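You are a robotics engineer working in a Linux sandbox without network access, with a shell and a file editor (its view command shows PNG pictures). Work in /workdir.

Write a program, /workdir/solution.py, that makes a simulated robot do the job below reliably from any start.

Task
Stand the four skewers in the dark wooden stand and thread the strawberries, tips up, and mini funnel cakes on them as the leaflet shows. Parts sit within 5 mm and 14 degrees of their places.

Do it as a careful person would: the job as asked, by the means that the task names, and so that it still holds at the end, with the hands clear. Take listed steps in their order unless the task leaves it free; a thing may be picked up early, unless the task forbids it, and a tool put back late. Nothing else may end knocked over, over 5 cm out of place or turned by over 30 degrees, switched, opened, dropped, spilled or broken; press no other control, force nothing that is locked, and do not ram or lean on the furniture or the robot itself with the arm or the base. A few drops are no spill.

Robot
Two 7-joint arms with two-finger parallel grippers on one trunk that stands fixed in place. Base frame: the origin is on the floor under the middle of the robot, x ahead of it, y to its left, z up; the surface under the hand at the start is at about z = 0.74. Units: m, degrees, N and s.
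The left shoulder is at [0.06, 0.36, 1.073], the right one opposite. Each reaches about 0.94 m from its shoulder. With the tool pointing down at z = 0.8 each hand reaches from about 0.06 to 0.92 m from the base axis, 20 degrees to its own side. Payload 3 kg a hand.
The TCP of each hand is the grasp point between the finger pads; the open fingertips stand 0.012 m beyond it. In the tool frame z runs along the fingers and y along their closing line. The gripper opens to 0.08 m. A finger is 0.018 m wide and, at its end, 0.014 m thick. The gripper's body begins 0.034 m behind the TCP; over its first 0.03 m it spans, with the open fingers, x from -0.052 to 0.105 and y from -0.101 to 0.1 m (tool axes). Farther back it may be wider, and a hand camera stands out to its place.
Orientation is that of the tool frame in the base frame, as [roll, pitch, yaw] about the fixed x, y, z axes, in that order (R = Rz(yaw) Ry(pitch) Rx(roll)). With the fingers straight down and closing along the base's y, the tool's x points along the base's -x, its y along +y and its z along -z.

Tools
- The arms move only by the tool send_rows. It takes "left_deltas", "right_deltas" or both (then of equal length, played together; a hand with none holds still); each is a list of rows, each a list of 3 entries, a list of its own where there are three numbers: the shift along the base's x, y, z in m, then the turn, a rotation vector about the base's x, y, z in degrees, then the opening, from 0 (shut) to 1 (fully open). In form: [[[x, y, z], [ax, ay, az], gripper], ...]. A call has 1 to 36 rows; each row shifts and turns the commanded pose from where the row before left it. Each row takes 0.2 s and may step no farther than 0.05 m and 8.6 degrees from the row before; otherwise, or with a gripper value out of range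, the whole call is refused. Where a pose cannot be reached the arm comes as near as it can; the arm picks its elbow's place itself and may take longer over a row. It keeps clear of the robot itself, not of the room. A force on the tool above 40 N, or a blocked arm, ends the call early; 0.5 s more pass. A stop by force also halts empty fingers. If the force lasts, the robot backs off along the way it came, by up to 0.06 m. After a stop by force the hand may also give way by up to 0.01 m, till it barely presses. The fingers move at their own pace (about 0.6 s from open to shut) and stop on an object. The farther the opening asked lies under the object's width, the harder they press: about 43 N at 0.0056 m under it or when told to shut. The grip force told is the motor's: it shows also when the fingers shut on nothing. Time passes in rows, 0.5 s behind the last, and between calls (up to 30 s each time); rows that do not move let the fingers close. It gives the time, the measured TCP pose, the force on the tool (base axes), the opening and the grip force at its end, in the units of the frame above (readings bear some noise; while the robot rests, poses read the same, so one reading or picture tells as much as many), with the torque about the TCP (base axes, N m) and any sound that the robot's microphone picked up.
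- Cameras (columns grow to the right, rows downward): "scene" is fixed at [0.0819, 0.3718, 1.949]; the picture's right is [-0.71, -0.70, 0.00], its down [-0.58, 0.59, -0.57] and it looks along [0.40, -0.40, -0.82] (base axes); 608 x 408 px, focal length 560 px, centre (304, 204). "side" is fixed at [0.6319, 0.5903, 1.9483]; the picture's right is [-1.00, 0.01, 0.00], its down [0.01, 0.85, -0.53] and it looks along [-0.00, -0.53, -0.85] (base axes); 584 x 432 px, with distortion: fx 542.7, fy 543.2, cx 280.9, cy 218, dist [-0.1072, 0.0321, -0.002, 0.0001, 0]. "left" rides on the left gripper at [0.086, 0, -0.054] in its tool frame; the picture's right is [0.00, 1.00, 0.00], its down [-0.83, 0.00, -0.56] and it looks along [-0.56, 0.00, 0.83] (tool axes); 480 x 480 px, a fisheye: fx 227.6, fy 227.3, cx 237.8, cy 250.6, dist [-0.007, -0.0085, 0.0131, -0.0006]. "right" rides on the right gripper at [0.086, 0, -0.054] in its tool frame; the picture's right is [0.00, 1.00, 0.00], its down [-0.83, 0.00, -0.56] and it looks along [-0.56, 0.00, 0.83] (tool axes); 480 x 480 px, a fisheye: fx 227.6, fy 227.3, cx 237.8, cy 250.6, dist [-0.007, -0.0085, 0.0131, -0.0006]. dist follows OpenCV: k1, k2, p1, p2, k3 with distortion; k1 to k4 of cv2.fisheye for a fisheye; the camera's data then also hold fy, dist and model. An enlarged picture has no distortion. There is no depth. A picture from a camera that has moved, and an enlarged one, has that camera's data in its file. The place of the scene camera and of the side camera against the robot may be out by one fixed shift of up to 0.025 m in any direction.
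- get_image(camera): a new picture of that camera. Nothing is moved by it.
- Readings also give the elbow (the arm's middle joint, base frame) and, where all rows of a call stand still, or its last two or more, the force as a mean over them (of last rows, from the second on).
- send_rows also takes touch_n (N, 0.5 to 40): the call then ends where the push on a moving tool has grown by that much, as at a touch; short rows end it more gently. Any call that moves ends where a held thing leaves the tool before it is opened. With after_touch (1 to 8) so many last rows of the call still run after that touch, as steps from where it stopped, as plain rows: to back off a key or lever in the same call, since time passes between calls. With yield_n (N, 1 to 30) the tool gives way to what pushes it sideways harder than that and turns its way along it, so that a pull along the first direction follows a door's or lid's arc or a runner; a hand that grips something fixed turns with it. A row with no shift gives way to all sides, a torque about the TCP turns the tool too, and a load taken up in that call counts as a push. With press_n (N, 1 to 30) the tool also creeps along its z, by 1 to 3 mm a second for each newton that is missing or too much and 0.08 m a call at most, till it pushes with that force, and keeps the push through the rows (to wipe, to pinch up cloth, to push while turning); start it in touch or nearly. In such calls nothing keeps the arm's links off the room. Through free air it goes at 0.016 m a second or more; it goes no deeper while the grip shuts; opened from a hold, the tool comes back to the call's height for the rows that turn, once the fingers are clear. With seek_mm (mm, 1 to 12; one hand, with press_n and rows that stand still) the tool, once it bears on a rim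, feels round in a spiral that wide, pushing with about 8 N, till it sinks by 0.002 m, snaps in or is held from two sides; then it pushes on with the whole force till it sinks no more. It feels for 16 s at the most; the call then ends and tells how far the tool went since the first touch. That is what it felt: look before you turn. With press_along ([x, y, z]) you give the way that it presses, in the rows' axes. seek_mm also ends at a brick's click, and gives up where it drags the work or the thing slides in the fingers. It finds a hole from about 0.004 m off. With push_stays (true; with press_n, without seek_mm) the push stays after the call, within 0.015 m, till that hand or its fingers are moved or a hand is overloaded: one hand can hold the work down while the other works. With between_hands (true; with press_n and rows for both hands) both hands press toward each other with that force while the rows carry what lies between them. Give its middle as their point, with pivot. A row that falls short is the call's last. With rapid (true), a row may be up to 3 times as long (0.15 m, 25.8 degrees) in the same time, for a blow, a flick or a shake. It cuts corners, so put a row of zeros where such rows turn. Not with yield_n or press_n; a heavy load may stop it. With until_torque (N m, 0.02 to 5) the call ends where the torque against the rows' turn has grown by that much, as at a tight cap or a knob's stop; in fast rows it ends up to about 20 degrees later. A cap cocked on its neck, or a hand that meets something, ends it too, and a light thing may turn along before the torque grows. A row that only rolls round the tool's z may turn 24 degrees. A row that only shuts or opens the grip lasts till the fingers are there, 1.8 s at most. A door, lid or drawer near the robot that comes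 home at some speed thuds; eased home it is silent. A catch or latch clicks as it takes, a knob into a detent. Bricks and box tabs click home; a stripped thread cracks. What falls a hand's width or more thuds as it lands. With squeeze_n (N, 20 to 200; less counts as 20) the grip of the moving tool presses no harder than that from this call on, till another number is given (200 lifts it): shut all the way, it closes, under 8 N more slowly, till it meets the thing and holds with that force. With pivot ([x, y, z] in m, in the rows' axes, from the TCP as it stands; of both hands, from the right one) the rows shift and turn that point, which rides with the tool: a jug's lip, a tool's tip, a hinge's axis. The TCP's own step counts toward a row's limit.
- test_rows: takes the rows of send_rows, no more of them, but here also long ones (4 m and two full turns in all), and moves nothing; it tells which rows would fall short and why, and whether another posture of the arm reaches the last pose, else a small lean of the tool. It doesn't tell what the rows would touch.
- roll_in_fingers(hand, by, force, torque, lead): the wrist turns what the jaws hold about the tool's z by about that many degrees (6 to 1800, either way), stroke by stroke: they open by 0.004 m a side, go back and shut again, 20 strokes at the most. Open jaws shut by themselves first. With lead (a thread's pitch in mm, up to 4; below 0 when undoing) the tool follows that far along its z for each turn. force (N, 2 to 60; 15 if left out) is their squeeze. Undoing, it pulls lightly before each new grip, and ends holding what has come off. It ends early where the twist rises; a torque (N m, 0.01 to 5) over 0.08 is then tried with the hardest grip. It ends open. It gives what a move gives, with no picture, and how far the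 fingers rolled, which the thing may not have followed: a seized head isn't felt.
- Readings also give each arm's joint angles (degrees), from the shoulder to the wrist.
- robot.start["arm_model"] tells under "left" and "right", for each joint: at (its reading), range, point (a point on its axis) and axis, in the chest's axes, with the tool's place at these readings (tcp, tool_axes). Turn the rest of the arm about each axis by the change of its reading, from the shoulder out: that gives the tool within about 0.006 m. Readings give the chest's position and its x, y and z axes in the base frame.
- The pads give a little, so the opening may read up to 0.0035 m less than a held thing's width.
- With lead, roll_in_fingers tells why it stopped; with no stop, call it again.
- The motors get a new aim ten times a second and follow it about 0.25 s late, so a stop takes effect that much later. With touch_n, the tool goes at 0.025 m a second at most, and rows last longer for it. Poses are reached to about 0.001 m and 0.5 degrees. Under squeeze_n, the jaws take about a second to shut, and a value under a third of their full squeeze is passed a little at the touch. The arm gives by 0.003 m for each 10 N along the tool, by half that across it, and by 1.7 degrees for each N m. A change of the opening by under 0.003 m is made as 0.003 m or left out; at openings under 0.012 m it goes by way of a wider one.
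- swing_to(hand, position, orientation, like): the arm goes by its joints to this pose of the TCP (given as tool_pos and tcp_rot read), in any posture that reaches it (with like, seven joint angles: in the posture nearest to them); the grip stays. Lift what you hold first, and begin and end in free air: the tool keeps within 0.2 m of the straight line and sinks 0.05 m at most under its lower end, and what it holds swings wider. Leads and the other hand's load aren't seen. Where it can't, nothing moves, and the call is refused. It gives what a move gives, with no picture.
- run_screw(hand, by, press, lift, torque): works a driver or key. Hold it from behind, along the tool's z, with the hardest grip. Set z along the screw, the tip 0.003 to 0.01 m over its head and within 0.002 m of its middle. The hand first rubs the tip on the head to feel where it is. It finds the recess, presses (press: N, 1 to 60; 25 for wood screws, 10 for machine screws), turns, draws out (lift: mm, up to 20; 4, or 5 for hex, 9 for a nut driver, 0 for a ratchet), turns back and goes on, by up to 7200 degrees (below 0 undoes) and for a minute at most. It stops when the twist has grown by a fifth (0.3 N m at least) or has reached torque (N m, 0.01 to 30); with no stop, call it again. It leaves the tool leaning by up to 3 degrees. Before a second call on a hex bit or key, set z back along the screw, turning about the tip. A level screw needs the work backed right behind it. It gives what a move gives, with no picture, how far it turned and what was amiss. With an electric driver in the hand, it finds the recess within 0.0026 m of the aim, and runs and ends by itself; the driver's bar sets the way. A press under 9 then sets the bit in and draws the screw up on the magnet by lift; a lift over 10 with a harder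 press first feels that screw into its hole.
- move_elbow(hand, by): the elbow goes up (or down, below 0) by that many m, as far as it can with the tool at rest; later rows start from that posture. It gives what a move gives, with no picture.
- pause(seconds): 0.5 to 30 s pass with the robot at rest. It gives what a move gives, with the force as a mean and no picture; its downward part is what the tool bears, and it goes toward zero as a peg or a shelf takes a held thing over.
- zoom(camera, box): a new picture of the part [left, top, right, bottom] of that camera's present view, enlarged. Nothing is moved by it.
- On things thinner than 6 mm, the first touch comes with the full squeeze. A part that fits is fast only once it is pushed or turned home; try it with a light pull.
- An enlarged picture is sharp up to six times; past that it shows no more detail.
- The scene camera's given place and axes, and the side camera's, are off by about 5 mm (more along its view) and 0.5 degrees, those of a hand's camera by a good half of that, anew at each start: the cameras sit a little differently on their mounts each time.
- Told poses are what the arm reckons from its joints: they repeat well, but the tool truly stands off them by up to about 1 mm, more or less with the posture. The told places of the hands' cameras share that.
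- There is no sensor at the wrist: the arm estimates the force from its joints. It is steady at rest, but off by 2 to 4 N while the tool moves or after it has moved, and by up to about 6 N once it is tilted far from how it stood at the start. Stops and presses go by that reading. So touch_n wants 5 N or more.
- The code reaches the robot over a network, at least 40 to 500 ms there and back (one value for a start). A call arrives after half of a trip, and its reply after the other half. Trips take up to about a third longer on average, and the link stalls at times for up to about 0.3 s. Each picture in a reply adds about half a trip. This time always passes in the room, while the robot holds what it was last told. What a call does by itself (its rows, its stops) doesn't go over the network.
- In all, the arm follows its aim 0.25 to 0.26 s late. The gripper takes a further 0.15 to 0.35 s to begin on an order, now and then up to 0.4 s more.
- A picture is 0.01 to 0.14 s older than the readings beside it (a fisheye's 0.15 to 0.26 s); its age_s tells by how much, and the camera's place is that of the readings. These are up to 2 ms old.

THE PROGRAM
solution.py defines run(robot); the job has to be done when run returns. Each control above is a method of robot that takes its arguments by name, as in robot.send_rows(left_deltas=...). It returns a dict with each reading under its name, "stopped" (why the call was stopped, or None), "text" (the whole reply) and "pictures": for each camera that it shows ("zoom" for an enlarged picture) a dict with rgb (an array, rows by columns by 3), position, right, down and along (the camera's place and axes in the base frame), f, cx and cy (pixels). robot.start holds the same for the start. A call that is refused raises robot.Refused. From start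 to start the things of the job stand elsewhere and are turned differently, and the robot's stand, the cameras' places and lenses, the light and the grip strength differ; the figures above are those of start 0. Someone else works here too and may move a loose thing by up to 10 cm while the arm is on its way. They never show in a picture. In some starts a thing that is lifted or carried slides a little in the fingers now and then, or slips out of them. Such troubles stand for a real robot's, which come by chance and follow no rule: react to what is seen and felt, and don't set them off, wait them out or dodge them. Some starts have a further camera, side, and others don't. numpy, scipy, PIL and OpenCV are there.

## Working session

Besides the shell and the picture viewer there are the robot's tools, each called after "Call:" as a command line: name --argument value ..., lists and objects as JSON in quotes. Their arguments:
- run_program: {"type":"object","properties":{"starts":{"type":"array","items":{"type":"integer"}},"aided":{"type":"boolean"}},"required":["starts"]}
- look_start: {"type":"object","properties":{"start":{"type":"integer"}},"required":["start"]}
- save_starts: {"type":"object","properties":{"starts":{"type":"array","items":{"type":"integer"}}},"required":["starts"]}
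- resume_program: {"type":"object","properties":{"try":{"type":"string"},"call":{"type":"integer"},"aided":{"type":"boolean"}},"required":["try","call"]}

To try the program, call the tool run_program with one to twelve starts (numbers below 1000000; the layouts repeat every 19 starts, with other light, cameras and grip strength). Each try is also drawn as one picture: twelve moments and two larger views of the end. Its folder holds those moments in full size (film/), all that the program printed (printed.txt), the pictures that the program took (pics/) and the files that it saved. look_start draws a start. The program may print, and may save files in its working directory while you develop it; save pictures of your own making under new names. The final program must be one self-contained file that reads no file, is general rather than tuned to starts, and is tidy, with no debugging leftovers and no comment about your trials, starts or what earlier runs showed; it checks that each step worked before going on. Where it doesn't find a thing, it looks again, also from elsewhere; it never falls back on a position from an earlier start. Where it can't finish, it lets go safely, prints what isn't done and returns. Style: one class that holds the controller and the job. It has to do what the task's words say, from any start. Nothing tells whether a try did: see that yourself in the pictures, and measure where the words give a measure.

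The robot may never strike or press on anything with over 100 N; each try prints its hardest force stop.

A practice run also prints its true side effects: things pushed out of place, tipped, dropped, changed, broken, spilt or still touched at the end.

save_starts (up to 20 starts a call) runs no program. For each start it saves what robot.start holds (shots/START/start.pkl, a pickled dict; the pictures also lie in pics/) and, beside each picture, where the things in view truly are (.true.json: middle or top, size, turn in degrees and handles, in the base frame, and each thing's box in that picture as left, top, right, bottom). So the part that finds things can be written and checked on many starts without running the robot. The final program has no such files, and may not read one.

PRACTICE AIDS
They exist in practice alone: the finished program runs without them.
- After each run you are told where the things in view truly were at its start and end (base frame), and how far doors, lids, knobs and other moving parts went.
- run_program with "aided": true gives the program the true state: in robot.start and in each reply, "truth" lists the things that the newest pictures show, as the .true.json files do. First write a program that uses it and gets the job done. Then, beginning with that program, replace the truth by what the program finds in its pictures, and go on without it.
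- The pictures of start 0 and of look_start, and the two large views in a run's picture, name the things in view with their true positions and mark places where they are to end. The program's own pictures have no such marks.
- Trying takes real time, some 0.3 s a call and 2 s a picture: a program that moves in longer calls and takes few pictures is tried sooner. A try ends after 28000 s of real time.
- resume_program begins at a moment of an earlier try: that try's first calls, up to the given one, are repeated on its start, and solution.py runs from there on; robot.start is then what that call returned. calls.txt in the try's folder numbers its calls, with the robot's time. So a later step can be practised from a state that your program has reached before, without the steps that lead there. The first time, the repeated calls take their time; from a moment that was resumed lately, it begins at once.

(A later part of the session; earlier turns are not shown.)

```bash
cd /workdir; cat src/c_job.py | head -520
```

```text
class Trouble(Exception):
    """A step did not work."""


class SkewerJob:
    """Drives both arms and does the job."""

    def __init__(self, robot):
        self.robot, self.reading = robot, robot.start
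        self.hands = []
        for name, (shoulder, easy_roll, rest, crossing, survey) in ARMS.items():
            hand = Record(name=name, shoulder=np.array(shoulder), easy_roll=easy_roll, rest=np.array(rest),
                          crossing=crossing, survey=survey, width=FULL_WIDTH, held=None, offset=np.zeros(3),
                          white=np.zeros(2), calibrated=False)
            hand.aim = self.pose(hand)
            hand.lens = robot.start["pictures"].get(name) or robot.get_image(camera=name)["pictures"][name]
            hand.shift = hand.lens["position"] - hand.aim[0] - hand.aim[1] @ MOUNT_AT
            self.hands.append(hand)
        self.board = self.stand = self.holes = self.ground = self.fence = None
        self.loose, self.holders, self.setbacks = [], [], []
        self.stacks = [[] for _ in range(4)]

    # ----- Moving -----

    def pose(self, hand):
        axes = Rotation.from_euler("xyz", self.reading[hand.name + "_tcp_rot"], degrees=True).as_matrix()
        return np.array(self.reading[hand.name + "_tool_pos"]), axes

    def opening(self, hand):
        return self.reading[hand.name + "_grip_width"]

    def rows(self, hand, poses):
        return [[(b[0] - a[0]).tolist(), Rotation.from_matrix(b[1] @ a[1].T).as_rotvec(degrees=True).tolist(),
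                 hand.width / FULL_WIDTH] for a, b in zip([hand.aim] + poses, poses)]

    def move(self, hand, waypoints, step=0.04, **options):
        """Go through the waypoints. Returns whether a touch that was asked for ended the move."""
        poses = [hand.aim]
        for waypoint in waypoints:
            poses += between(hand, poses[-1], waypoint, step)
        poses = poses[1:] + poses[-1:]
        for first in range(0, len(poses), 36):
            some = poses[first:first + 36]
            self.reading = self.robot.send_rows(**{hand.name + "_deltas": self.rows(hand, some)}, **options)
            hand.aim, stopped = some[-1], self.reading["stopped"]
            if not stopped and self.miss(hand) > 0.002:
                self.reading = self.robot.pause(seconds=0.6)
            miss = self.miss(hand)
            if stopped or miss > 0.002:
                hand.aim = self.pose(hand)
            if stopped and "touch_n" in options and "as much as was asked" in stopped:
                return True
            if stopped or miss > 0.006:
                raise Trouble(f"the {hand.name} arm stopped: {stopped or 'it fell short'}")
        return False

    def miss(self, hand):
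        """How far the hand is from where it was sent; a turn counts by what it does 0.1 m from the TCP."""
        place, axes = self.pose(hand)
        return max(np.linalg.norm(place - hand.aim[0]), 0.1 * np.abs(axes - hand.aim[1]).max())

    def shift(self, hand, by, step=0.02, **options):
        return self.move(hand, [(hand.aim[0] + by, hand.aim[1])], step, **options)

    def set_width(self, hand, width, **options):
        """Give the fingers an opening; returns the grip force."""
        rows = [[[0, 0, 0], [0, 0, 0], width / FULL_WIDTH]] * 2
        self.reading = self.robot.send_rows(**{hand.name + "_deltas": rows}, **options)
        hand.width = width
        if self.reading["stopped"]:
            hand.aim = self.pose(hand)
        return self.reading[hand.name + "_grip_force"]

    def grip_force(self, hand):
        return np.mean([self.set_width(hand, hand.width) for _ in range(3)])

    def route(self, hand, goal):
        """Waypoints to a pose: up, across above everything on the way, and down."""
        points = shell(max(hand.width, self.opening(hand)))[0]
        if hand.held:
            points = np.vstack([points] + bodies(hand.held))
        level = max(hand.aim[0][2], goal[0][2])
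        if self.ground is not None:
            heights = cv2.dilate(self.heights(fenced=False), disc(0.016 / CELL))
            for place, axes in between(hand, hand.aim, goal, 0.02):
                world = points @ axes.T + [place[0], place[1], 0]
                level = max(level, (heights[cells(world)] - world[:, 2]).max() + (0.03 if hand.held else 0.018))
        ends = [(np.r_[place[:2], level], axes) for place, axes in (hand.aim, goal)]
        return [end for end, pose in zip(ends, (hand.aim, goal)) if level - pose[0][2] > 0.001] + [goal]

    def twisted(self, hand):
        """Whether the upper arm's two roll joints have wound far against each other."""
        return abs(self.reading[hand.name + "_joint angles"][2]) > 40

    def park(self, hand):
        """Take a hand to its rest, and untwist the arm there."""
        if np.linalg.norm(hand.aim[0] - hand.rest) > 0.01:
            self.move(hand, self.route(hand, (hand.rest, DOWN)))
        if self.twisted(hand):
            joints = self.reading[hand.name + "_joint angles"]
            self.reading = self.robot.swing_to(hand=hand.name, position=hand.rest.tolist(), orientation=[180, 0, 180],
                                               like=[joints[0] + joints[2], joints[1], 0, joints[3], 0, *joints[5:]])
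            hand.aim = self.pose(hand)

    def travel(self, hand, place, axes=DOWN):
        """Take a hand to a pose, the other hand going to its rest first."""
        for other in self.hands:
            if other is not hand:
                self.park(other)
        self.move(hand, self.route(hand, (place, axes)), 0.03 if hand.held else 0.045)

    # ----- Looking -----

    def picture(self, hand, points, margin=0.0):
        """An enlarged picture of the hand's camera that takes in these points and a margin round them."""
        place, axes = self.pose(hand)
        d = ((np.asarray(points) - place) @ axes - MOUNT_AT - hand.offset) @ MOUNT_AXES
        pixels = unit(d[:, :2]) * np.arctan2(np.hypot(d[:, 0], d[:, 1]), d[:, 2])[:, None] * hand.lens["f"]
        room = margin / np.linalg.norm(d, axis=1)[:, None] * hand.lens["f"]
        pixels = np.vstack([pixels - room, pixels + room]) + [hand.lens["cx"], hand.lens["cy"]]
        size = int(np.clip(np.ptp(pixels, axis=0).max(), 80, 340))
        left, top = np.clip((pixels.min(0) + pixels.max(0) - size) / 2, 0, 480 - size).astype(int).tolist()
        return self.robot.zoom(camera=hand.name, box=[left, top, left + size, top + size])["pictures"]["zoom"]

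    def view(self, hand, picture):
        return make_view(picture, hand.shift, hand.offset, hand.white, self.opening(hand))

    def look(self, hand, points, margin):
        return self.view(hand, self.picture(hand, np.vstack(points), margin))

    def survey(self, ahead):
        """Look over the whole work place with both hands; on the way each finds out how its camera sits."""
        views = []
        for hand in self.hands:
            pictures, pads = [], []
            self.set_width(hand, FULL_WIDTH)
            for y in hand.survey:
                self.travel(hand, np.array([ahead, y, 1.04]))
                pictures.append(self.picture(hand, [[ahead - 0.18, y, BOARD], [ahead + 0.45, y, BOARD]]))
                if not hand.calibrated:
                    place, axes = self.pose(hand)
                    pads.append(self.picture(hand, place + np.array([[0, -0.066, 0], [0, 0.066, 0]]) @ axes.T))
            if not hand.calibrated:
                offset = camera_offset([self.view(hand, p) for p in pads])
                if offset is None:
                    raise Trouble(f"the {hand.name} camera doesn't see the finger pads clearly")
                tints = np.vstack([self.view(hand, p).image[::4, ::4, 1:].reshape(-1, 2) for p in pictures])
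                hand.white = np.median(tints[tints[:, 1] < np.median(tints[:, 1])], axis=0)
                hand.offset, hand.calibrated = offset, True
            views += [self.view(hand, p) for p in pictures]
        if self.holes is None:
            self.board = find_board(views)
            self.holes = self.board and find_holes(views, self.board)
            if self.holes is None:
                raise Trouble("the board with the stand was not found")
            row = unit(self.holes[0] - self.holes[3])[:2]
            self.stand = Record(middle=self.holes.mean(0)[:2], half=[0.042, 0.152],
                                axes=np.array([[row[1], -row[0]], row]).T)
        self.take_stock(self.without_stacks(views))

    def level(self, places):
        """The height of what a loose part at these places rests on."""
        return np.select([outside(self.stand, places) < 0, outside(self.board, places) < 0.002], [STAND, BOARD], TABLE)

    def without_stacks(self, views):
        for view in views:
            for thing in sum(self.stacks, []):
                for solid in bodies(thing):
                    hide(view.free, view, solid, 2 + int(view.f / 80))
        return views

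    def spot(self, kind, views):
        """Rough places of the loose parts of a kind, each with its likeness as its match."""
        depth = (GRID - self.board.middle) @ self.board.axes[:, 0]
        score = likeness(kind, views, np.maximum(self.level(GRID), BOARD)) * (depth < self.board.half[0] + 0.02)
        found = []
        for place, value in peaks(score, 0.35 if kind == "skewer" else 0.27, 0.032):
            thing = part(kind, np.r_[place, self.level(place)])
            if kind == "skewer":
                value *= 2 * self.best_fit(thing, sorted(views, key=lambda v: abs(v.at[1] - place[1]))[:2]).match
            thing.match = value
            found.append(thing)
        return found

    def doubt(self, thing):
        """How often a step has failed with a part at this place."""
        return sum(np.linalg.norm(place - middle(thing)[:2]) < 0.02 for place in self.setbacks)

    def take_stock(self, views):
        """Enter the loose parts and the fixed obstacles that the views show."""
        self.loose = []
        for kind, total in (("berry", 6), ("cake", 6), ("skewer", 4)):
            wanted = total - sum(thing.kind == kind for stack in self.stacks for thing in stack)
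            found = [f for f in self.spot(kind, views)
                     if all(np.linalg.norm(f.at[:2] - t.at[:2]) > 0.03 for t in self.loose)]
            spare = int(kind == "skewer" and wanted > 0)
            self.loose += sorted(found, key=lambda f: -f.match * 0.7 ** self.doubt(f))[:wanted + spare]
        ground = self.level(GRID)
        top = overhead(views, BOARD)
        cloth = (top[..., 1] > 0.25) & (top[..., 2] < 0.3) & (outside(self.board, GRID) > 0.02)
        depth, aside = np.moveaxis((GRID - self.board.middle) @ self.board.axes, 2, 0)
        behind = depth - self.board.half[0]
        for thing in self.loose:
            cloth &= np.linalg.norm(GRID - thing.at[:2], axis=2) > 0.027
        cloth = cv2.morphologyEx(np.uint8(cloth & (behind < 0)), cv2.MORPH_OPEN, disc(1))
        inside = cv2.distanceTransform(cv2.morphologyEx(cloth, cv2.MORPH_CLOSE, disc(8)), cv2.DIST_L2, 3) * CELL
        ground = np.where(inside > 0, TABLE + np.minimum(0.015 + 1.2 * inside, 0.06), ground)
        leaflet = (behind > 0.005) & (np.abs((GRID - self.stand.middle) @ self.stand.axes[:, 1]) < 0.21)
        self.fence = np.where(leaflet, TABLE + 0.02 + 4 * behind, 0) + 2.0 * (
            (behind > 0.1) | (np.abs(aside) > self.board.half[1] + 0.22))
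        self.ground = ground.astype(np.float32)

    def heights(self, without=(), fenced=True):
        """The height of everything on the work place, seen from above."""
        heights = np.maximum(self.ground, self.fence, dtype=np.float32) if fenced else self.ground.copy()
        for thing in self.loose + self.holders + sum(self.stacks, []):
            if not any(thing is other for other in without):
                raise_to(heights, thing)
        return heights

    def widened(self, without=()):
        heights = self.heights(without)
        return [cv2.dilate(heights, disc(margin / CELL)) for margin in MARGINS]

    def viewpoints(self, hand, spot):
        """Three free places from which a hand sees a spot from well apart."""
        level = 0.97 if spot[2] > 0.8 else 0.93
        places = spot * [1, 1, 0] + np.array([[x, y, level] for x in np.arange(-0.12, 0.05, 0.02)
                                              for y in np.arange(-0.14, 0.15, 0.02)])
        costs = room_costs(self.widened(), places, np.array([DOWN] * len(places)), FULL_WIDTH)
        costs[spare_reach(hand, places) < 0.015] = np.inf
        sight = (spot - places) @ DOWN
        costs += 1.0 * (np.abs(sight[:, 0]) > 0.6 * sight[:, 2])
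        if not np.isfinite(costs).any():
            return []
        chosen = [places[np.argmin(costs + 30 * np.linalg.norm(places[:, :2] - spot[:2] - wanted, axis=1))]
                  for wanted in ([-0.03, 0.11], [0.03, 0], [-0.03, -0.11])]
        return chosen if abs(hand.aim[0][1] - chosen[0][1]) < abs(hand.aim[0][1] - chosen[2][1]) else chosen[::-1]

    def inspect(self, thing, wide=False):
        """Three close views of a part, and if asked for a wider one with each."""
        centre = middle(thing)
        hand = max(self.hands, key=lambda h: min(spare_reach(h, np.r_[centre[:2], 0.93]), 0.04)
                   + 0.001 * (h.name == "right") + 0.002 * (np.linalg.norm(h.aim[0] - h.rest) > 0.01))
        views, wider = [], []
        hand.width = FULL_WIDTH
        if self.twisted(hand):
            self.park(hand)
        for place in self.viewpoints(hand, centre):
            self.travel(hand, place)
            views.append(self.look(hand, bodies(thing), 0.022))
            if wide:
                wider.append(self.look(hand, [centre], 0.12))
        return views, wider

    def measure(self, thing):
        """Find a loose part's pose, and enter any food that has come to lie near it."""
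        views, wider = map(self.without_stacks, self.inspect(thing, wide=True))
        centre = middle(thing)[:2]
        near = [f for f in self.spot(thing.kind, views) if np.linalg.norm(f.at[:2] - centre) < 0.025]
        if not near:
            raise Trouble(f"the {thing.kind} is not where it was seen")
        found = self.best_fit(near[0], views)
        if found.match < (0.3 if thing.kind == "skewer" else 0.4):
            raise Trouble(f"the {thing.kind}'s outline is not clear")
        vars(thing).update(vars(found))
        for other in self.spot("berry", wider) + self.spot("cake", wider):
            if other.match > 0.5 and np.linalg.norm(other.at[:2] - centre) < 0.1 and all(
                    np.linalg.norm(other.at[:2] - middle(t)[:2]) > 0.03 for t in self.loose):
                self.loose.append(other)

    def best_fit(self, rough, views):
        """Fit a part to the views whichever way it leans; one that sits flat is set exactly upright."""
        kind, half = rough.kind, LENGTH[rough.kind] / 2
        if kind == "skewer":
            return fit(rough, views, (3, 2, 1.5, 1), shift=[3, 3, 1], lean=0.5, girth=0.001, pivot=FOOT)
        axes = [UP, -UP] + [turn([0, 0, heading]) @ turn([0, tilt, 0]) @ UP for heading in range(0, 360, 45)
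                            for tilt in ((30, 105) if kind == "berry" else (20, 55))]
        centre = np.r_[rough.at[:2], (max(BOARD, rough.at[2]) + rough.at[2]) / 2 + half]
        found = max((fit(part(kind, centre - half * a, a), views, (7, 5, 3, 2)) for a in axes
                     if kind == "berry" or a[2] > 0), key=lambda f: f.match)
        found = fit(found, views, (2, 1.5, 1.5))
        centre = middle(found)
        level = self.level(centre)
        if angle(found.axis, UP) < 11 and abs(centre[2] - half - level) < 0.0025:
            flat = part(kind, np.r_[centre[:2], level], UP, found.girth)
            return fit(flat, views, (2, 1.5), shift=[5, 5, 0.02], lean=0.02)
        return found

    def see_held(self, hand, also=(), resting=False):
        """Find the held part between the fingers. Returns the view, and how far the part has moved and turned."""
        held, kind = hand.held, hand.held.kind
        thing = out_of_tool(held, *self.pose(hand))
        solids = np.vstack(bodies(thing))
        view = self.look(hand, [solids, solids - 0.015 * UP, *also], 0.008 if not also else 0.012)
        close = Record(**{**vars(view), "at": MOUNT_AT + hand.offset, "axes": MOUNT_AXES, "close": True})
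        pivot = -held.at @ held.axis if kind == "skewer" else 0.01

        def attempt(slide, tilt):
            axis = turn([0, tilt, 0]) @ held.axis
            guess = part(kind, along(held, pivot) - axis * pivot - slide * UP @ view.tool, axis, held.girth)
            found = fit(guess, [close], (4, 3, 2, 1.5, 1), shift=[2, 0.4, 0.3 if resting else 1.5], lean=[1, 2.5],
                        girth=0.01 if resting else 0.001, pivot=pivot)
            return found.match - (0.06 if kind == "skewer" else 0.15) * bool(slide or tilt), found

        tries = [attempt(0, 0)]
        if not resting and kind == "skewer":
            tries += [attempt(slide * MM, tilt) for slide in range(0, 25, 4) for tilt in (-5, 0, 5)]
        elif not resting and tries[0][0] < HELD_MATCH[kind] + 0.05:
            tries += [attempt(slide * MM, tilt) for slide in range(-4, 13, 4) for tilt in (-20, 0, 20)]
            tries += [attempt(0, tilt) for tilt in range(36, 325, 12) if kind == "berry"]
        match, found = max(tries, key=lambda t: t[0])
        if match < HELD_MATCH[kind]:
            raise Trouble(f"the {kind} is not seen between the fingers")
        hand.held = found
        return view, view.tool @ (middle(found) - middle(held)), angle(found.axis, held.axis)

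    def next_on(self, kind, index):
        """The next part at a hole of the stand, as it sits when it is home."""
        if kind == "skewer":
            return part(kind, self.holes[index] - FOOT * UP)
        below = self.stacks[index][-1]
        return part(kind, along(below, COLLAR_TOP if below.kind == "skewer" else LENGTH[below.kind]))

    def confirm(self, kind, index):
        """Look whether the next part at a hole of the stand is home, and enter it if it is."""
        home = self.next_on(kind, index)
        self.stacks[index].append(home)
        try:
            views, _ = self.inspect(home)
        finally:
            self.stacks[index].pop()
        found = fit(home, views, (4, 3, 2, 1.5), shift=2, lean=3, girth=0.001 if kind == "skewer" else 0.02)
        if found.match < 0.32 or np.linalg.norm(middle(found) - middle(home)) > 0.005:
            raise Trouble(f"no {kind} is seen at place {index + 1}")
        self.stacks[index].append(home)

    # ----- Planning -----

    def grasps(self, hand, thing, widened):
        """The free ways for a hand to take a part, cheapest first."""
        heading, tilt = np.degrees(np.arctan2(thing.axis[1], thing.axis[0])), angle(thing.axis, UP)
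        upright, lying, options = turn(lean_to(UP, thing.axis)), 50 < tilt < 150, []
        centre = along(thing, (LYING_GRASP if lying else STANDING_GRASP)[thing.kind])
        for pitch in range(-180, 180, 5 if lying else 10):
            for spin in range(0, 360, 180 if lying else 10):
                axes = upright @ tool_axes(heading + spin, pitch)
                if axes[2, 2] > -0.3:
                    continue
                for back in range(0, 11 if lying else 5, 2):
                    place = centre - back * MM * axes[:, 2]
                    cost = arm_cost(hand, place, axes) + 0.03 * abs(pitch) + 0.35 * back + 2 * abs(axes[2, 1])
                    options.append(Record(hand=hand, place=place, axes=axes, cost=cost, slanted=True,
                                          key=(pitch, back), held=into_tool(thing, place, axes)))
        return ranked(options, widened, OPEN_WIDTH[thing.kind])

    def seat(self, held, index):
        """Where a held part's lower end is when it is let go at a hole of the stand."""
        if held.kind == "skewer":
            return self.holes[index] - FOOT * UP
        tip = along(self.stacks[index][0], LENGTH["skewer"])
        return tip - UP * (0.028 - held.at @ held.axis)

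    def seatings(self, hand, held, index, widened):
        """The free ways to bring a held part to its place in the stand, cheapest first."""
        options = []
        for yaw in range(0, 360, 10):
            axes = tool_axes(yaw, pitch_of(held))
            place = self.seat(held, index) - axes @ held.at
            cost = arm_cost(hand, place, axes, 70 if held.kind == "skewer" else 33)
            options.append(Record(place=place, axes=axes, cost=cost, slanted=False))
        return ranked(options, widened, OPEN_WIDTH[held.kind])

    def free_spots(self, hand, index, without=()):
        """Roomy level spots that this hand reaches, and also a hand that reaches the given hole."""
        heights = self.heights(without)
        places = np.dstack([GRID, heights])

        def distance(free):
            return cv2.distanceTransform(np.uint8(free), cv2.DIST_L2, 3) * CELL

        level = distance(np.abs(heights - BOARD) < MM) + distance(np.abs(heights - TABLE) < MM)
        room = np.minimum(distance(heights < BOARD + MM), distance(heights < STAND + 0.005) - 0.05)
        second = max(self.hands, key=lambda h: spare_reach(h, self.holes[index] + 0.2 * UP))
        spare = np.minimum(*(spare_reach(h, places) for h in (hand, second)))
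        score = np.minimum(room, 0.07) + np.minimum(spare, 0.05) - 0.03 * (heights < BOARD - MM)
        score *= (level > 0.028) & (room > 0.025) & (spare > 0.025) & (outside(self.board, GRID) < 0.06)
        return [(places[cells(place)], 30 * (0.12 - value)) for place, value in peaks(score, 0.005, 0.04)[:8]]

    def settings(self, hand, held, spots, widened, pitches):
        """The free ways to set a held part down on one of the spots, cheapest first; pitches maps to their costs."""
        options = []
        for pitch, extra in pitches.items():
            for yaw in range(0, 360, 15):
                axes = tool_axes(yaw, pitch)
                thing = out_of_tool(held, np.zeros(3), axes)
                lowest = min(solid[:, 2].min() for solid in bodies(thing))
                for spot, cost in spots:
                    place = spot - np.r_[middle(thing)[:2], lowest - 0.0015]
                    options.append(Record(place=place, axes=axes, cost=cost + extra + arm_cost(hand, place, axes),
                                          slanted=True, spot=spot, axis=thing.axis))
        return ranked(options, widened, OPEN_WIDTH[held.kind])

    def standings(self, hand, held, spots, widened):
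        """The free ways to set held food down so near upright that it settles that way."""
        upright = pitch_of(held)
        pitches = {p: 0.15 * abs(upright - p) for p in (upright, *range(-45, 46, 5))
                   if abs(p) < 48 and p * upright >= 0 and 0 <= abs(upright) - abs(p) <= 36}
        return self.settings(hand, held, spots, widened, pitches)

    def layings(self, hand, held, spots, widened):
        """The free ways to lay a held part down so that the hand can then take it steeply from its tip's side."""
        pitch = min(range(-20, 41, 5), key=lambda p: abs(angle(tool_axes(0, p) @ held.axis, UP) - 105) + 0.5 * abs(p))
        sequels = []
        for end in self.settings(hand, held, spots, widened, {pitch: 0}):
            place, axes = end.spot + 0.021 * UP, tool_axes(np.degrees(np.arctan2(end.axis[1], end.axis[0])), 45)
            sequels.append(Record(place=place, axes=axes, cost=end.cost + arm_cost(hand, place, axes), slanted=True,
                                  end=end))
        return [sequel.end for sequel in ranked(sequels, widened, OPEN_WIDTH[held.kind])]

    def plan(self, thing, index):
        """The best grasp of a part and where it goes: into the stand, or else upright or lying to a free spot."""
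        widened = self.widened([thing])
        at_hole = self.widened([thing, *self.stacks[index]])
        best = {}
        for hand in self.hands:
            for grasp in self.grasps(hand, thing, widened):
                best.setdefault((hand.name, grasp.key), grasp)
        grasps = sorted(best.values(), key=lambda g: g.cost)
        for ways in (None, self.standings, self.layings)[:1 if thing.kind == "skewer" else 3]:
            plans = []
            spots = {hand.name: self.free_spots(hand, index, [thing]) for hand in self.hands if ways}
            for grasp in grasps:
                if len(plans) > 5 or plans and grasp.cost > plans[0].grasp.cost + 2:
                    break
                if ways:
                    ends = ways(grasp.hand, grasp.held, spots[grasp.hand.name], widened)
                else:
                    ends = self.seatings(grasp.hand, grasp.held, index, at_hole)
                plans += [Record(grasp=grasp, direct=ways is None, end=end) for end in ends[:1]]
            if plans:
                return min(plans, key=lambda p: p.grasp.cost + p.end.cost)
        raise Trouble(f"there is no free way to take the {thing.kind}")

    # ----- Handling -----

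    def grip(self, hand, kind):
        """Shut the fingers on a skewer, or close in on soft food a millimetre at a time until they just bear on it."""
        if kind == "skewer":
            self.set_width(hand, 0.0, squeeze_n=200)
            if not 0.003 < self.opening(hand) < 0.008:
                raise Trouble("the fingers did not get the skewer")
            return
        widest, narrowest, enough = FEEL[kind]
        self.set_width(hand, widest + 0.004, squeeze_n=20)
        touched = False
        while self.opening(hand) > narrowest + 0.004:
            self.set_width(hand, self.opening(hand) - 0.004)
            force = self.grip_force(hand)
            if force > enough or touched and force > FIRST_TOUCH:
                return
            touched = force > FIRST_TOUCH
            self.set_width(hand, self.opening(hand) + 0.003)
        raise Trouble(f"the fingers did not find the {kind}")

    def pick(self, thing, grasp):
        """Take a part, with a last look just above it."""
        hand, kind = grasp.hand, thing.kind
        back = -grasp.axes[:, 2] * 0.04
        hand.width = OPEN_WIDTH[kind] if kind != "skewer" else 0.05
        self.travel(hand, grasp.place + back, grasp.axes)
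        view = self.look(hand, bodies(thing), 0.014)
        seen = fit(thing, [view], (4, 3, 2, 1.5, 1), shift=[3, 3, 0.1], lean=0.3, girth=0.01)
        if seen.match < 0.35 or np.linalg.norm(seen.at - thing.at) > 0.004:
            raise Trouble(f"the {kind} has moved")
        place = grasp.place + middle(seen) - middle(thing)
        lag = hand.aim[0] - view.tcp
        hand.width = OPEN_WIDTH[kind]
        self.move(hand, [(place + lag + back, grasp.axes)])
        if self.move(hand, [(place + lag, grasp.axes)], 0.004, touch_n=6):
            raise Trouble(f"the hand touched something on its way to the {kind}")
        self.grip(hand, kind)
        self.loose = [other for other in self.loose if other is not thing]
        if kind == "skewer" and seen.axis[2] > 0.9:
            self.holders.append(part("holder", seen.at))
        hand.held = into_tool(seen, *self.pose(hand))
        hand.held.at[1] = hand.held.axis[1] = 0
        self.see_held(hand, resting=True)
        self.shift(hand, UP * (0.05 if kind == "skewer" else 0.03), 0.01)
        self.check_hold(hand)

    def check_hold(self, hand, also=()):
        """A view of the held part, and whether it sits as before. Food that has slid far has to be taken anew."""
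        view, moved, turned = self.see_held(hand, also)
        if hand.held.kind != "skewer" and (np.linalg.norm(moved) > 0.004 or turned > 7):
            raise Trouble(f"the {hand.held.kind} has slid in the fingers")
        return view, np.linalg.norm(moved) < 0.004 and turned < 2

    def let_go(self, hand, slanted=False):
        """Open the fingers and draw the hand away."""
        width = OPEN_WIDTH[hand.held.kind] if hand.held else min(self.opening(hand) + 0.01, FULL_WIDTH)
        for _ in range(2):
            self.set_width(hand, width)
        hand.held = None
        self.shift(hand, -0.03 * hand.aim[1][:, 2] * slanted + UP * (0.02 if slanted else 0.05))

    def set_down(self, hand, end):
        """Put the held part on a free spot; returns it as it should lie there."""
        self.travel(hand, end.place + 0.03 * UP, end.axes)
        self.shift(hand, hand.aim[0] - self.pose(hand)[0] - 0.03 * UP, 0.004, touch_n=6)
        thing = out_of_tool(hand.held, *self.pose(hand))
        self.loose.append(thing)
        self.let_go(hand, slanted=True)
        return thing

    def hover(self, hand, index, target, gap):
        """Hold the part upright, a gap above a target at the stand. Returns a view of both, and the pose to end in."""
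        widened = self.widened(self.stacks[index])
```

```bash
cd /workdir; sed -n 520,680p src/c_job.py; cat src/b_find.py
```

```text
        widened = self.widened(self.stacks[index])
        for _ in range(3):
            ends = self.seatings(hand, hand.held, index, widened)
            if not ends:
                raise Trouble(f"there is no free way to bring the {hand.held.kind} to the stand")
            end = ends[0]
            self.travel(hand, end.place + UP * (target[2] + gap - self.seat(hand.held, index)[2]), end.axes)
            view, steady = self.check_hold(hand, [target])
            if steady:
                return view, end
        raise Trouble(f"the {hand.held.kind} doesn't keep still in the fingers")

    def stand_skewer(self, hand, index):
        """Put the held skewer's foot into a hole of the stand."""
        view, _ = self.hover(hand, index, self.holes[index], 0.03)
        hole = fit(part("hole", self.holes[index]), [view], (5, 3, 2, 1, 1), shift=[5, 5, 0.02], lean=0.02, girth=0.1)
        if hole.match < 0.3:
            raise Trouble("the hole is not seen clearly")
        above = hand.aim[0] + hole.at + 0.004 * UP - out_of_tool(hand.held, view.tcp, view.tool).at
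        for miss in np.array([(0, 0), (1, 0), (-1, 0), (0, 1), (0, -1), (1, 1), (-1, -1), (1, -1), (-1, 1)]) * 0.0017:
            self.move(hand, [(above + np.r_[miss, 0], hand.aim[1])], 0.004, touch_n=8)
            start = self.pose(hand)[0][2]
            self.shift(hand, -UP * (FOOT + 0.007), 0.003, touch_n=6)
            if start - self.pose(hand)[0][2] > FOOT - 0.002:
                break
            self.shift(hand, UP * (above[2] - hand.aim[0][2]), 0.01)
        else:
            raise Trouble("the skewer did not go into its hole")
        self.holes[index] = hole.at + np.r_[miss, 0]
        self.let_go(hand)

    def thread(self, hand, index):
        """Lower the held food over a skewer's tip and let it slide home."""
        skewer, kind = self.stacks[index][0], hand.held.kind
        tip = along(skewer, LENGTH["skewer"])
        view, end = self.hover(hand, index, tip, 0.042)
        piece = out_of_tool(hand.held, view.tcp, view.tool)
        hide(view.free, view, bodies(piece)[0], 6)
        seen = fit(skewer, [view], (4, 3, 2, 1, 1), shift=[2, 2, 0.1], lean=0.05, girth=0.001,
                   shape=[[(100, 3)] + SHAPE["skewer"][0][1:]])
        if seen.match > 0.3:
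            tip = along(seen, LENGTH["skewer"])
        self.shift(hand, tip + 0.008 * UP - along(piece, 0.004), 0.01)
        touched = self.shift(hand, -0.013 * UP, 0.003, touch_n=6)
        _, moved, turned = self.see_held(hand)
        if touched or moved[2] > 0.004 or turned > 8:
            raise Trouble(f"the {kind} did not go over the tip")
        self.shift(hand, UP * (end.place[2] - self.pose(hand)[0][2]), 0.003, touch_n=6)
        self.let_go(hand)

    def choose(self, kind, index):
        """The loose part of a kind that suits this hole best."""
        things = [thing for thing in self.loose if thing.kind == kind]
        if not things:
            raise Trouble(f"no loose {kind} was found")
        over = self.holes[index] + 0.2 * UP

        def cost(thing):
            able = [spare_reach(hand, middle(thing)) > 0.015 for hand in self.hands]
            direct = any(can and spare_reach(hand, over) > 0.015 for hand, can in zip(self.hands, able))
            return np.linalg.norm(thing.at - over) - direct + 0.5 * able[0] * direct + 2 * self.doubt(thing) + 3 * (thing.match < 0.25)
        return min(things, key=cost)

    def bring(self, kind, index):
        """Get a part of this kind to a hole of the stand, by way of free spots where one grasp won't do."""
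        thing = self.choose(kind, index)
        for _ in range(5):
            self.setbacks.append(middle(thing)[:2])
            self.measure(thing)
            plan = self.plan(thing, index)
            hand = plan.grasp.hand
            self.pick(thing, plan.grasp)
            self.setbacks.pop()
            if plan.direct:
                return (self.stand_skewer if kind == "skewer" else self.thread)(hand, index)
            thing = self.set_down(hand, plan.end)
        raise Trouble(f"the {kind} could not be made ready")

    def still_holds(self, hand):
        if hand.held.kind == "skewer":
            return self.opening(hand) > 0.0015
        try:
            self.see_held(hand)
            return True
        except Trouble:
            return self.grip_force(hand) > FIRST_TOUCH

    def empty(self, hand, index):
        """Put down what a hand still holds, and bring the hand up clear."""
        if hand.held and self.still_holds(hand):
            spots, widened = self.free_spots(hand, index), self.widened()
            ends = hand.held.kind != "skewer" and self.standings(hand, hand.held, spots, widened)
            ends = ends or self.layings(hand, hand.held, spots, widened)
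            ends = ends or self.settings(hand, hand.held, spots, widened, {0: 0})
            if not ends:
                raise Trouble(f"there is no free spot for the {hand.held.kind}")
            self.set_down(hand, ends[0])
        elif hand.held or hand.aim[0][2] < 0.92:
            self.let_go(hand, slanted=hand.aim[0][2] < 0.83)

    # ----- The job -----

    def worked(self, step, *arguments):
        """Do a step; if it fails, say why."""
        try:
            step(*arguments)
            return True
        except (Trouble, self.robot.Refused) as trouble:
            print(f"Setback: {trouble}")
            return False

    def look_round(self):
        if not any(self.worked(self.survey, ahead) for ahead in (0.54, 0.5, 0.58)):
            raise Trouble("the work place could not be looked over")

    def place(self, kind, index):
        """Do one step of the leaflet, again and again with a new look round, until it is seen to be done."""
        for _ in range(10):
            if not self.worked(self.bring, kind, index):
                for hand in self.hands:
                    if not any(self.worked(self.empty, hand, index) for _ in range(3)):
                        raise Trouble(f"the {hand.name} hand could not be cleared")
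            if self.worked(self.confirm, kind, index):
                return
            self.look_round()
            if self.worked(self.confirm, kind, index):
                return
        raise Trouble(f"the {kind} did not get to place {index + 1}")

    def withdraw(self, hand):
        """Lower what a hand still holds until it rests, let go, and park the hand."""
        if hand.held:
            self.worked(lambda: self.shift(hand, UP * (TABLE - hand.aim[0][2]), 0.004, touch_n=6))
            self.worked(self.let_go, hand)
        self.worked(self.park, hand)

    def run(self):
        steps = (("skewer",) * 4,) + LAYERS
        try:
            for kinds in steps:
                self.look_round()
                for index, kind in enumerate(kinds):
                    self.place(kind, index)
        except Trouble as trouble:
            print(f"Stopped: {trouble}")
        for hand in self.hands:
            self.withdraw(hand)
        for index, stack in enumerate(self.stacks):
            missing = [kinds[index] for kinds in steps[len(stack):]]
            if missing:
                print(f"Not done at place {index + 1} from the left: {', '.join(missing)}")


def run(robot):
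    SkewerJob(robot).run()


def camera_offset(views):
    """Where a hand camera truly sits against its nominal mount, from the open pads; None if they aren't clear."""
    view, grey = views[0], blur(np.max([v.rgb.max(2) for v in views], axis=0), 0.8)
    sights = []
    for side in (-1, 1):
        u, v = project(view, view.tcp + view.tool @ (PAD_MIDDLE * [1, side, 1])).astype(int)
        left, top = max(u - 60, 0), max(v - 65, 0)
        crop = grey[top:v + 65, left:u + 60]
        # The pad's edge lies where the darkest pixels' brightness climbs fastest.
        levels = np.percentile(crop, np.arange(8, 16, 0.25))
        edge = levels[2 + (levels[4:] - levels[:-4]).argmax()]
        mask = cv2.morphologyEx(np.uint8(crop < edge), cv2.MORPH_OPEN, np.ones((5, 5)))
        count, _, stats, centres = cv2.connectedComponentsWithStats(mask)
        if count < 2:
            return None
        k = 1 + stats[1:, cv2.CC_STAT_AREA].argmax()
        sights.append(rays(view, centres[k] + [left, top]) @ view.tool)
    depth = 2 * PAD_MIDDLE[1] / (sights[1][1] - sights[0][1])
    offset = PAD_MIDDLE * [1, 0, 1] - depth * np.mean(sights, axis=0) - MOUNT_AT
    level = depth * np.linalg.norm((sights[1] - sights[0])[[0, 2]])
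    return offset if level < 0.0015 and np.linalg.norm(offset) < 0.016 else None


def overhead(views, z, grid=GRID):
    """Brightness, redness, yellowness and roughness at height z, mostly from the steepest view of each cell."""
    points = np.dstack([grid, np.full(grid.shape[:2], z)])
    total, weights = 0, 1e-9
    for view in views:
        pixels = project(view, points)
        bright = view.image[..., 0]
        size = 0.002 * view.f / (view.at[2] - np.mean(z))
        rough = np.abs(blur(bright, 0.3 * size) - blur(bright, 1.3 * size))
        weight = sample(view.free, pixels) * unit(view.at - points)[..., 2] ** 16
        total = total + sample(blur(np.dstack([view.image, rough]), 0.3 * size), pixels) * weight[..., None]
        weights = weights + weight
    return (total / weights[..., None]).astype(np.float32)


def ring_mean(image, inner, outer, sector=None):
    """The mean of a map over a ring round each cell, or over one of the ring's eight sectors."""
    n = int(outer / CELL) + 1
    x, y = np.mgrid[-n:n + 1, -n:n + 1] * CELL
    radius = np.hypot(x, y)
    kernel = np.clip((outer - radius) / CELL + 0.5, 0, 1) * np.clip((radius - inner) / CELL + 0.5, 0, 1)
    if sector is not None:
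        kernel *= np.maximum(np.cos(np.arctan2(y, x) - sector * np.pi / 4) - 0.8, 0)
    return cv2.filter2D(image.astype(np.float32), -1, kernel / kernel.sum())


def peaks(score, least, apart):
    """The places of a map's peaks, best first."""
    score, found = score.copy(), []
    while score.max() > least and len(found) < 16:
        place = GRID[np.unravel_index(score.argmax(), score.shape)]
        found.append((place, score.max()))
        score[np.linalg.norm(GRID - place, axis=2) < apart] = 0
    return found


def likeness(kind, views, level):
    """A map of how much each place looks like the middle of a berry, a cake or a standing skewer's collar."""
    if kind == "skewer":
        top = overhead(views, HOLDER + COLLAR_TOP - FOOT)
        pale = top[..., 0] - 1.5 * top[..., 2]
        steps = np.sort([ring_mean(pale, 0.008, 0.012, k) - ring_mean(pale, 0.015, 0.019, k) for k in range(8)], 0)
        wood = ring_mean((top[..., 2] > 0.25) & (top[..., 1] < 0.6), 0, 0.012) > 0.9
        return 3 * steps[1:4].mean(0) * wood
    top = overhead(views, level + (0.012 if kind == "berry" else 0.009))
    red, yellow, rough = top[..., 1], top[..., 2], top[..., 3]
    if kind == "berry":
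        cloth = (red > 0.25) & (red < 1.2) & (yellow < 0.25)
        return ring_mean(np.clip((red - 0.6) / 0.6, 0, 1), 0, 0.018) - ring_mean(cloth, 0.026, 0.036)
    crust = np.clip((rough - 0.015) / 0.04, 0, 1) * (yellow > 0.4) * (red < 0.8)
    crust *= np.clip((red - np.median(red[yellow > 0.4]) + 0.02) / 0.1, 0.2, 1)
    filled = np.sort([ring_mean(crust, 0.008, 0.024, k) for k in range(8)], 0)
    return filled[:4].mean(0) * (1 - ring_mean(crust, 0.029, 0.035))


def find_board(views):
    """The board's middle, its half sizes and its axes (depth, length); None if it isn't seen."""
    wood = np.uint8(overhead(views, BOARD)[..., 2] > 0.3)
    count, labels, stats, _ = cv2.connectedComponentsWithStats(cv2.morphologyEx(wood, cv2.MORPH_OPEN, disc(1)))
    if count < 2 or stats[1:, cv2.CC_STAT_AREA].max() * CELL ** 2 < 0.08:
        return None
    cells = GRID[labels == 1 + stats[1:, cv2.CC_STAT_AREA].argmax()]
    ways = [turn([0, 0, yaw])[:2, :2] for yaw in np.arange(-20, 20, 0.25)]
    axes = min(ways, key=lambda w: np.ptp(np.percentile(cells[::5] @ w[:, 0], [1.5, 98.5])))
    local, limits = cells @ axes, np.zeros((2, 2))
    for k in (0, 1):
        strips = np.round(local[:, 1 - k] / 0.01)
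        ends = np.array([[local[strips == s, k].min(), local[strips == s, k].max()] for s in np.unique(strips)])
        for side in (0, 1):
            end = ends[:, side]
            end = end[np.abs(end - (end.max() if side else end.min())) < 0.08]
            votes = np.abs(end[:, None] - end) < 0.003
            limits[k, side] = np.median(end[votes[votes.sum(1).argmax()]])
    return Record(middle=axes @ limits.mean(1), half=np.diff(limits)[:, 0] / 2 + CELL / 2, axes=axes)


def outside(box, points):
    """How far points lie outside a box seen from above; below zero inside it."""
    return (np.abs((points[..., :2] - box.middle) @ box.axes) - box.half).max(-1)


def find_holes(views, board):
    """Four dark spots in a row on dark wood, from the robot's left to its right; None if there are none."""
    top = overhead(views, STAND)
    dark = (ring_mean(top[..., 0], 0.005, 0.009) - ring_mean(top[..., 0], 0, 0.0025)) * (outside(board, GRID) < 0)
    dark = cv2.dilate(np.clip(dark, 0, 0.3) * (ring_mean(top[..., 2] < 0.4, 0, 0.02) > 0.8), disc(1))
    best, holes = 0.08, None
    for yaw in np.arange(-15, 15.1, 1.0):
        steps = np.outer([1.5, 0.5, -0.5, -1.5], turn([0, 0, yaw])[:2, 1]) * HOLE_PITCH
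        shifted = np.sort([np.roll(dark, -np.round(s / CELL).astype(int), (0, 1)) for s in steps], axis=0)
        score = blur(0.6 * shifted[0] + 0.4 * shifted.mean(0), 0.7)
        if score.max() > best:
            best, holes = score.max(), GRID[np.unravel_index(score.argmax(), score.shape)] + steps
    return None if holes is None else np.c_[holes, np.full(4, STAND)]
```

```bash
cd /workdir; cat dev/e12.py; cat dev/gr.py; cat dev/tr.sh; ls runs | tail -30; nproc
```

```text
def _exp(s):
    s.look_round()
    h=s.hands[0]
    def w(x,**k):
        s.set_width(h,x*MM,**k); f=s.set_width(h,x*MM); return s.opening(h)*1000,f
    for kind in ('berry','cake'):
        th=s.choose(kind,1); s.measure(th)
        g=[g for g in s.grasps(h,th,s.widened([th])) if g.key==(0,0)][0]
        h.width=OPEN_WIDTH[kind]; s.travel(h,g.place+0.04*UP,g.axes); s.shift(h,-0.04*UP,0.01)
        for n in range(5):
            m,_=w(FEEL[kind][0]*1000+4,squeeze_n=20)
            for k in range(9):
                a=m-4; m,f=w(a); f=s.grip_force(h)
                if f>0.35: break
                m,_=w(m+3)
            W=a; out=f"{kind} W {W:.1f} m {m:.1f} f {f:.1f}"
            if n==0:
                m2,f2=w(W+1.4); out+=f" ask+1.4: {m2:.1f}/{f2:.1f}"
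            for d in (1,2,3):
                for mode in 'BA':
                    m,_=w(W+5.2)
                    if mode=='A': a=W-d; m,_=w(a+5) if abs(a+5-m)>2.9 else (m,0); m0=m; m,f=w(a)
                    else: m0,_=w(W-d+3) if m-(W-d+3)>2.9 else (w(W+9),w(W+5),w(W-d+3))[2]; a=m0-2.0; m,f=w(a)
                    out+=f" | {mode}{d} from {m0:.1f} ask {a:.1f} got {m:.1f} {f:.1f}N"
            L('EXP',out)
            w(OPEN_WIDTH[kind]*1000); s.move(h,[(h.aim[0],turn([0,0,-7])@h.aim[1])])
        s.shift(h,0.1*UP)
SkewerJob.run=_exp
import sys,glob,re
for f in sorted(glob.glob(f'/workdir/runs/{sys.argv[1]}*/log.txt')):
    L=open(f).read().split('\n'); out=[]
    for i,l in enumerate(L):
        if re.search(r'  grip \d+ ',l) and ' 0.0/' not in l:
            seq=re.findall(r'([\d.]+)/([\d.]+):([\d.]+) ([\d.]+) ([\d.]+) ([\d.]+)(?= |$)',l)[-2:]
            s=' '.join('%s>%s:%.1f'%(a,b,(float(d)+float(e)+float(g))/3) for a,b,c,d,e,g in seq)
            nxt=[]
            for m in L[i+1:]:
                if 'held ' in m: nxt.append(re.search(r'gf ([\d.]+)',m).group(1)+('!' if max(abs(float(x)) for x in (re.search(r'err\[(.*?)\]',m) or re.search('(0)','0')).group(1).split())>12 else ''))
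                if 'let_go' in m or 'empty' in m: break
            out.append(f"{l.split()[0][:-2]} {s} [{' '.join(nxt)}]")
    print(f.split('/')[-2],' | '.join(out))
#!/bin/bash
# context of troubles: tr.sh GLOB N
for f in runs/$1/log.txt; do echo "== $f"; grep -v 'MOVEFAIL\|stopped in row' $f | grep -B${2:-4} "PRINT.*\(${3:-.}\)" | sed 's/  */ /g; s/\[ /[/g; s/ \]/]/g; s/ g[01]\.[0-9]*//; s/array//' | cut -c1-175; done
015_start41
015_start45
015_start46
015_start52
016_start40
017_start40
018_start40
019_start40
020_start40
021_start40
022_start38
022_start4
022_start41
022_start46
022_start5
022_start52
023_start4
023_start41
023_start45
023_start46
023_start5
023_start52
024_start41
025_start41
026_start41
027_start41
028_start41
029_start41
030_start41
031_start46
2
```

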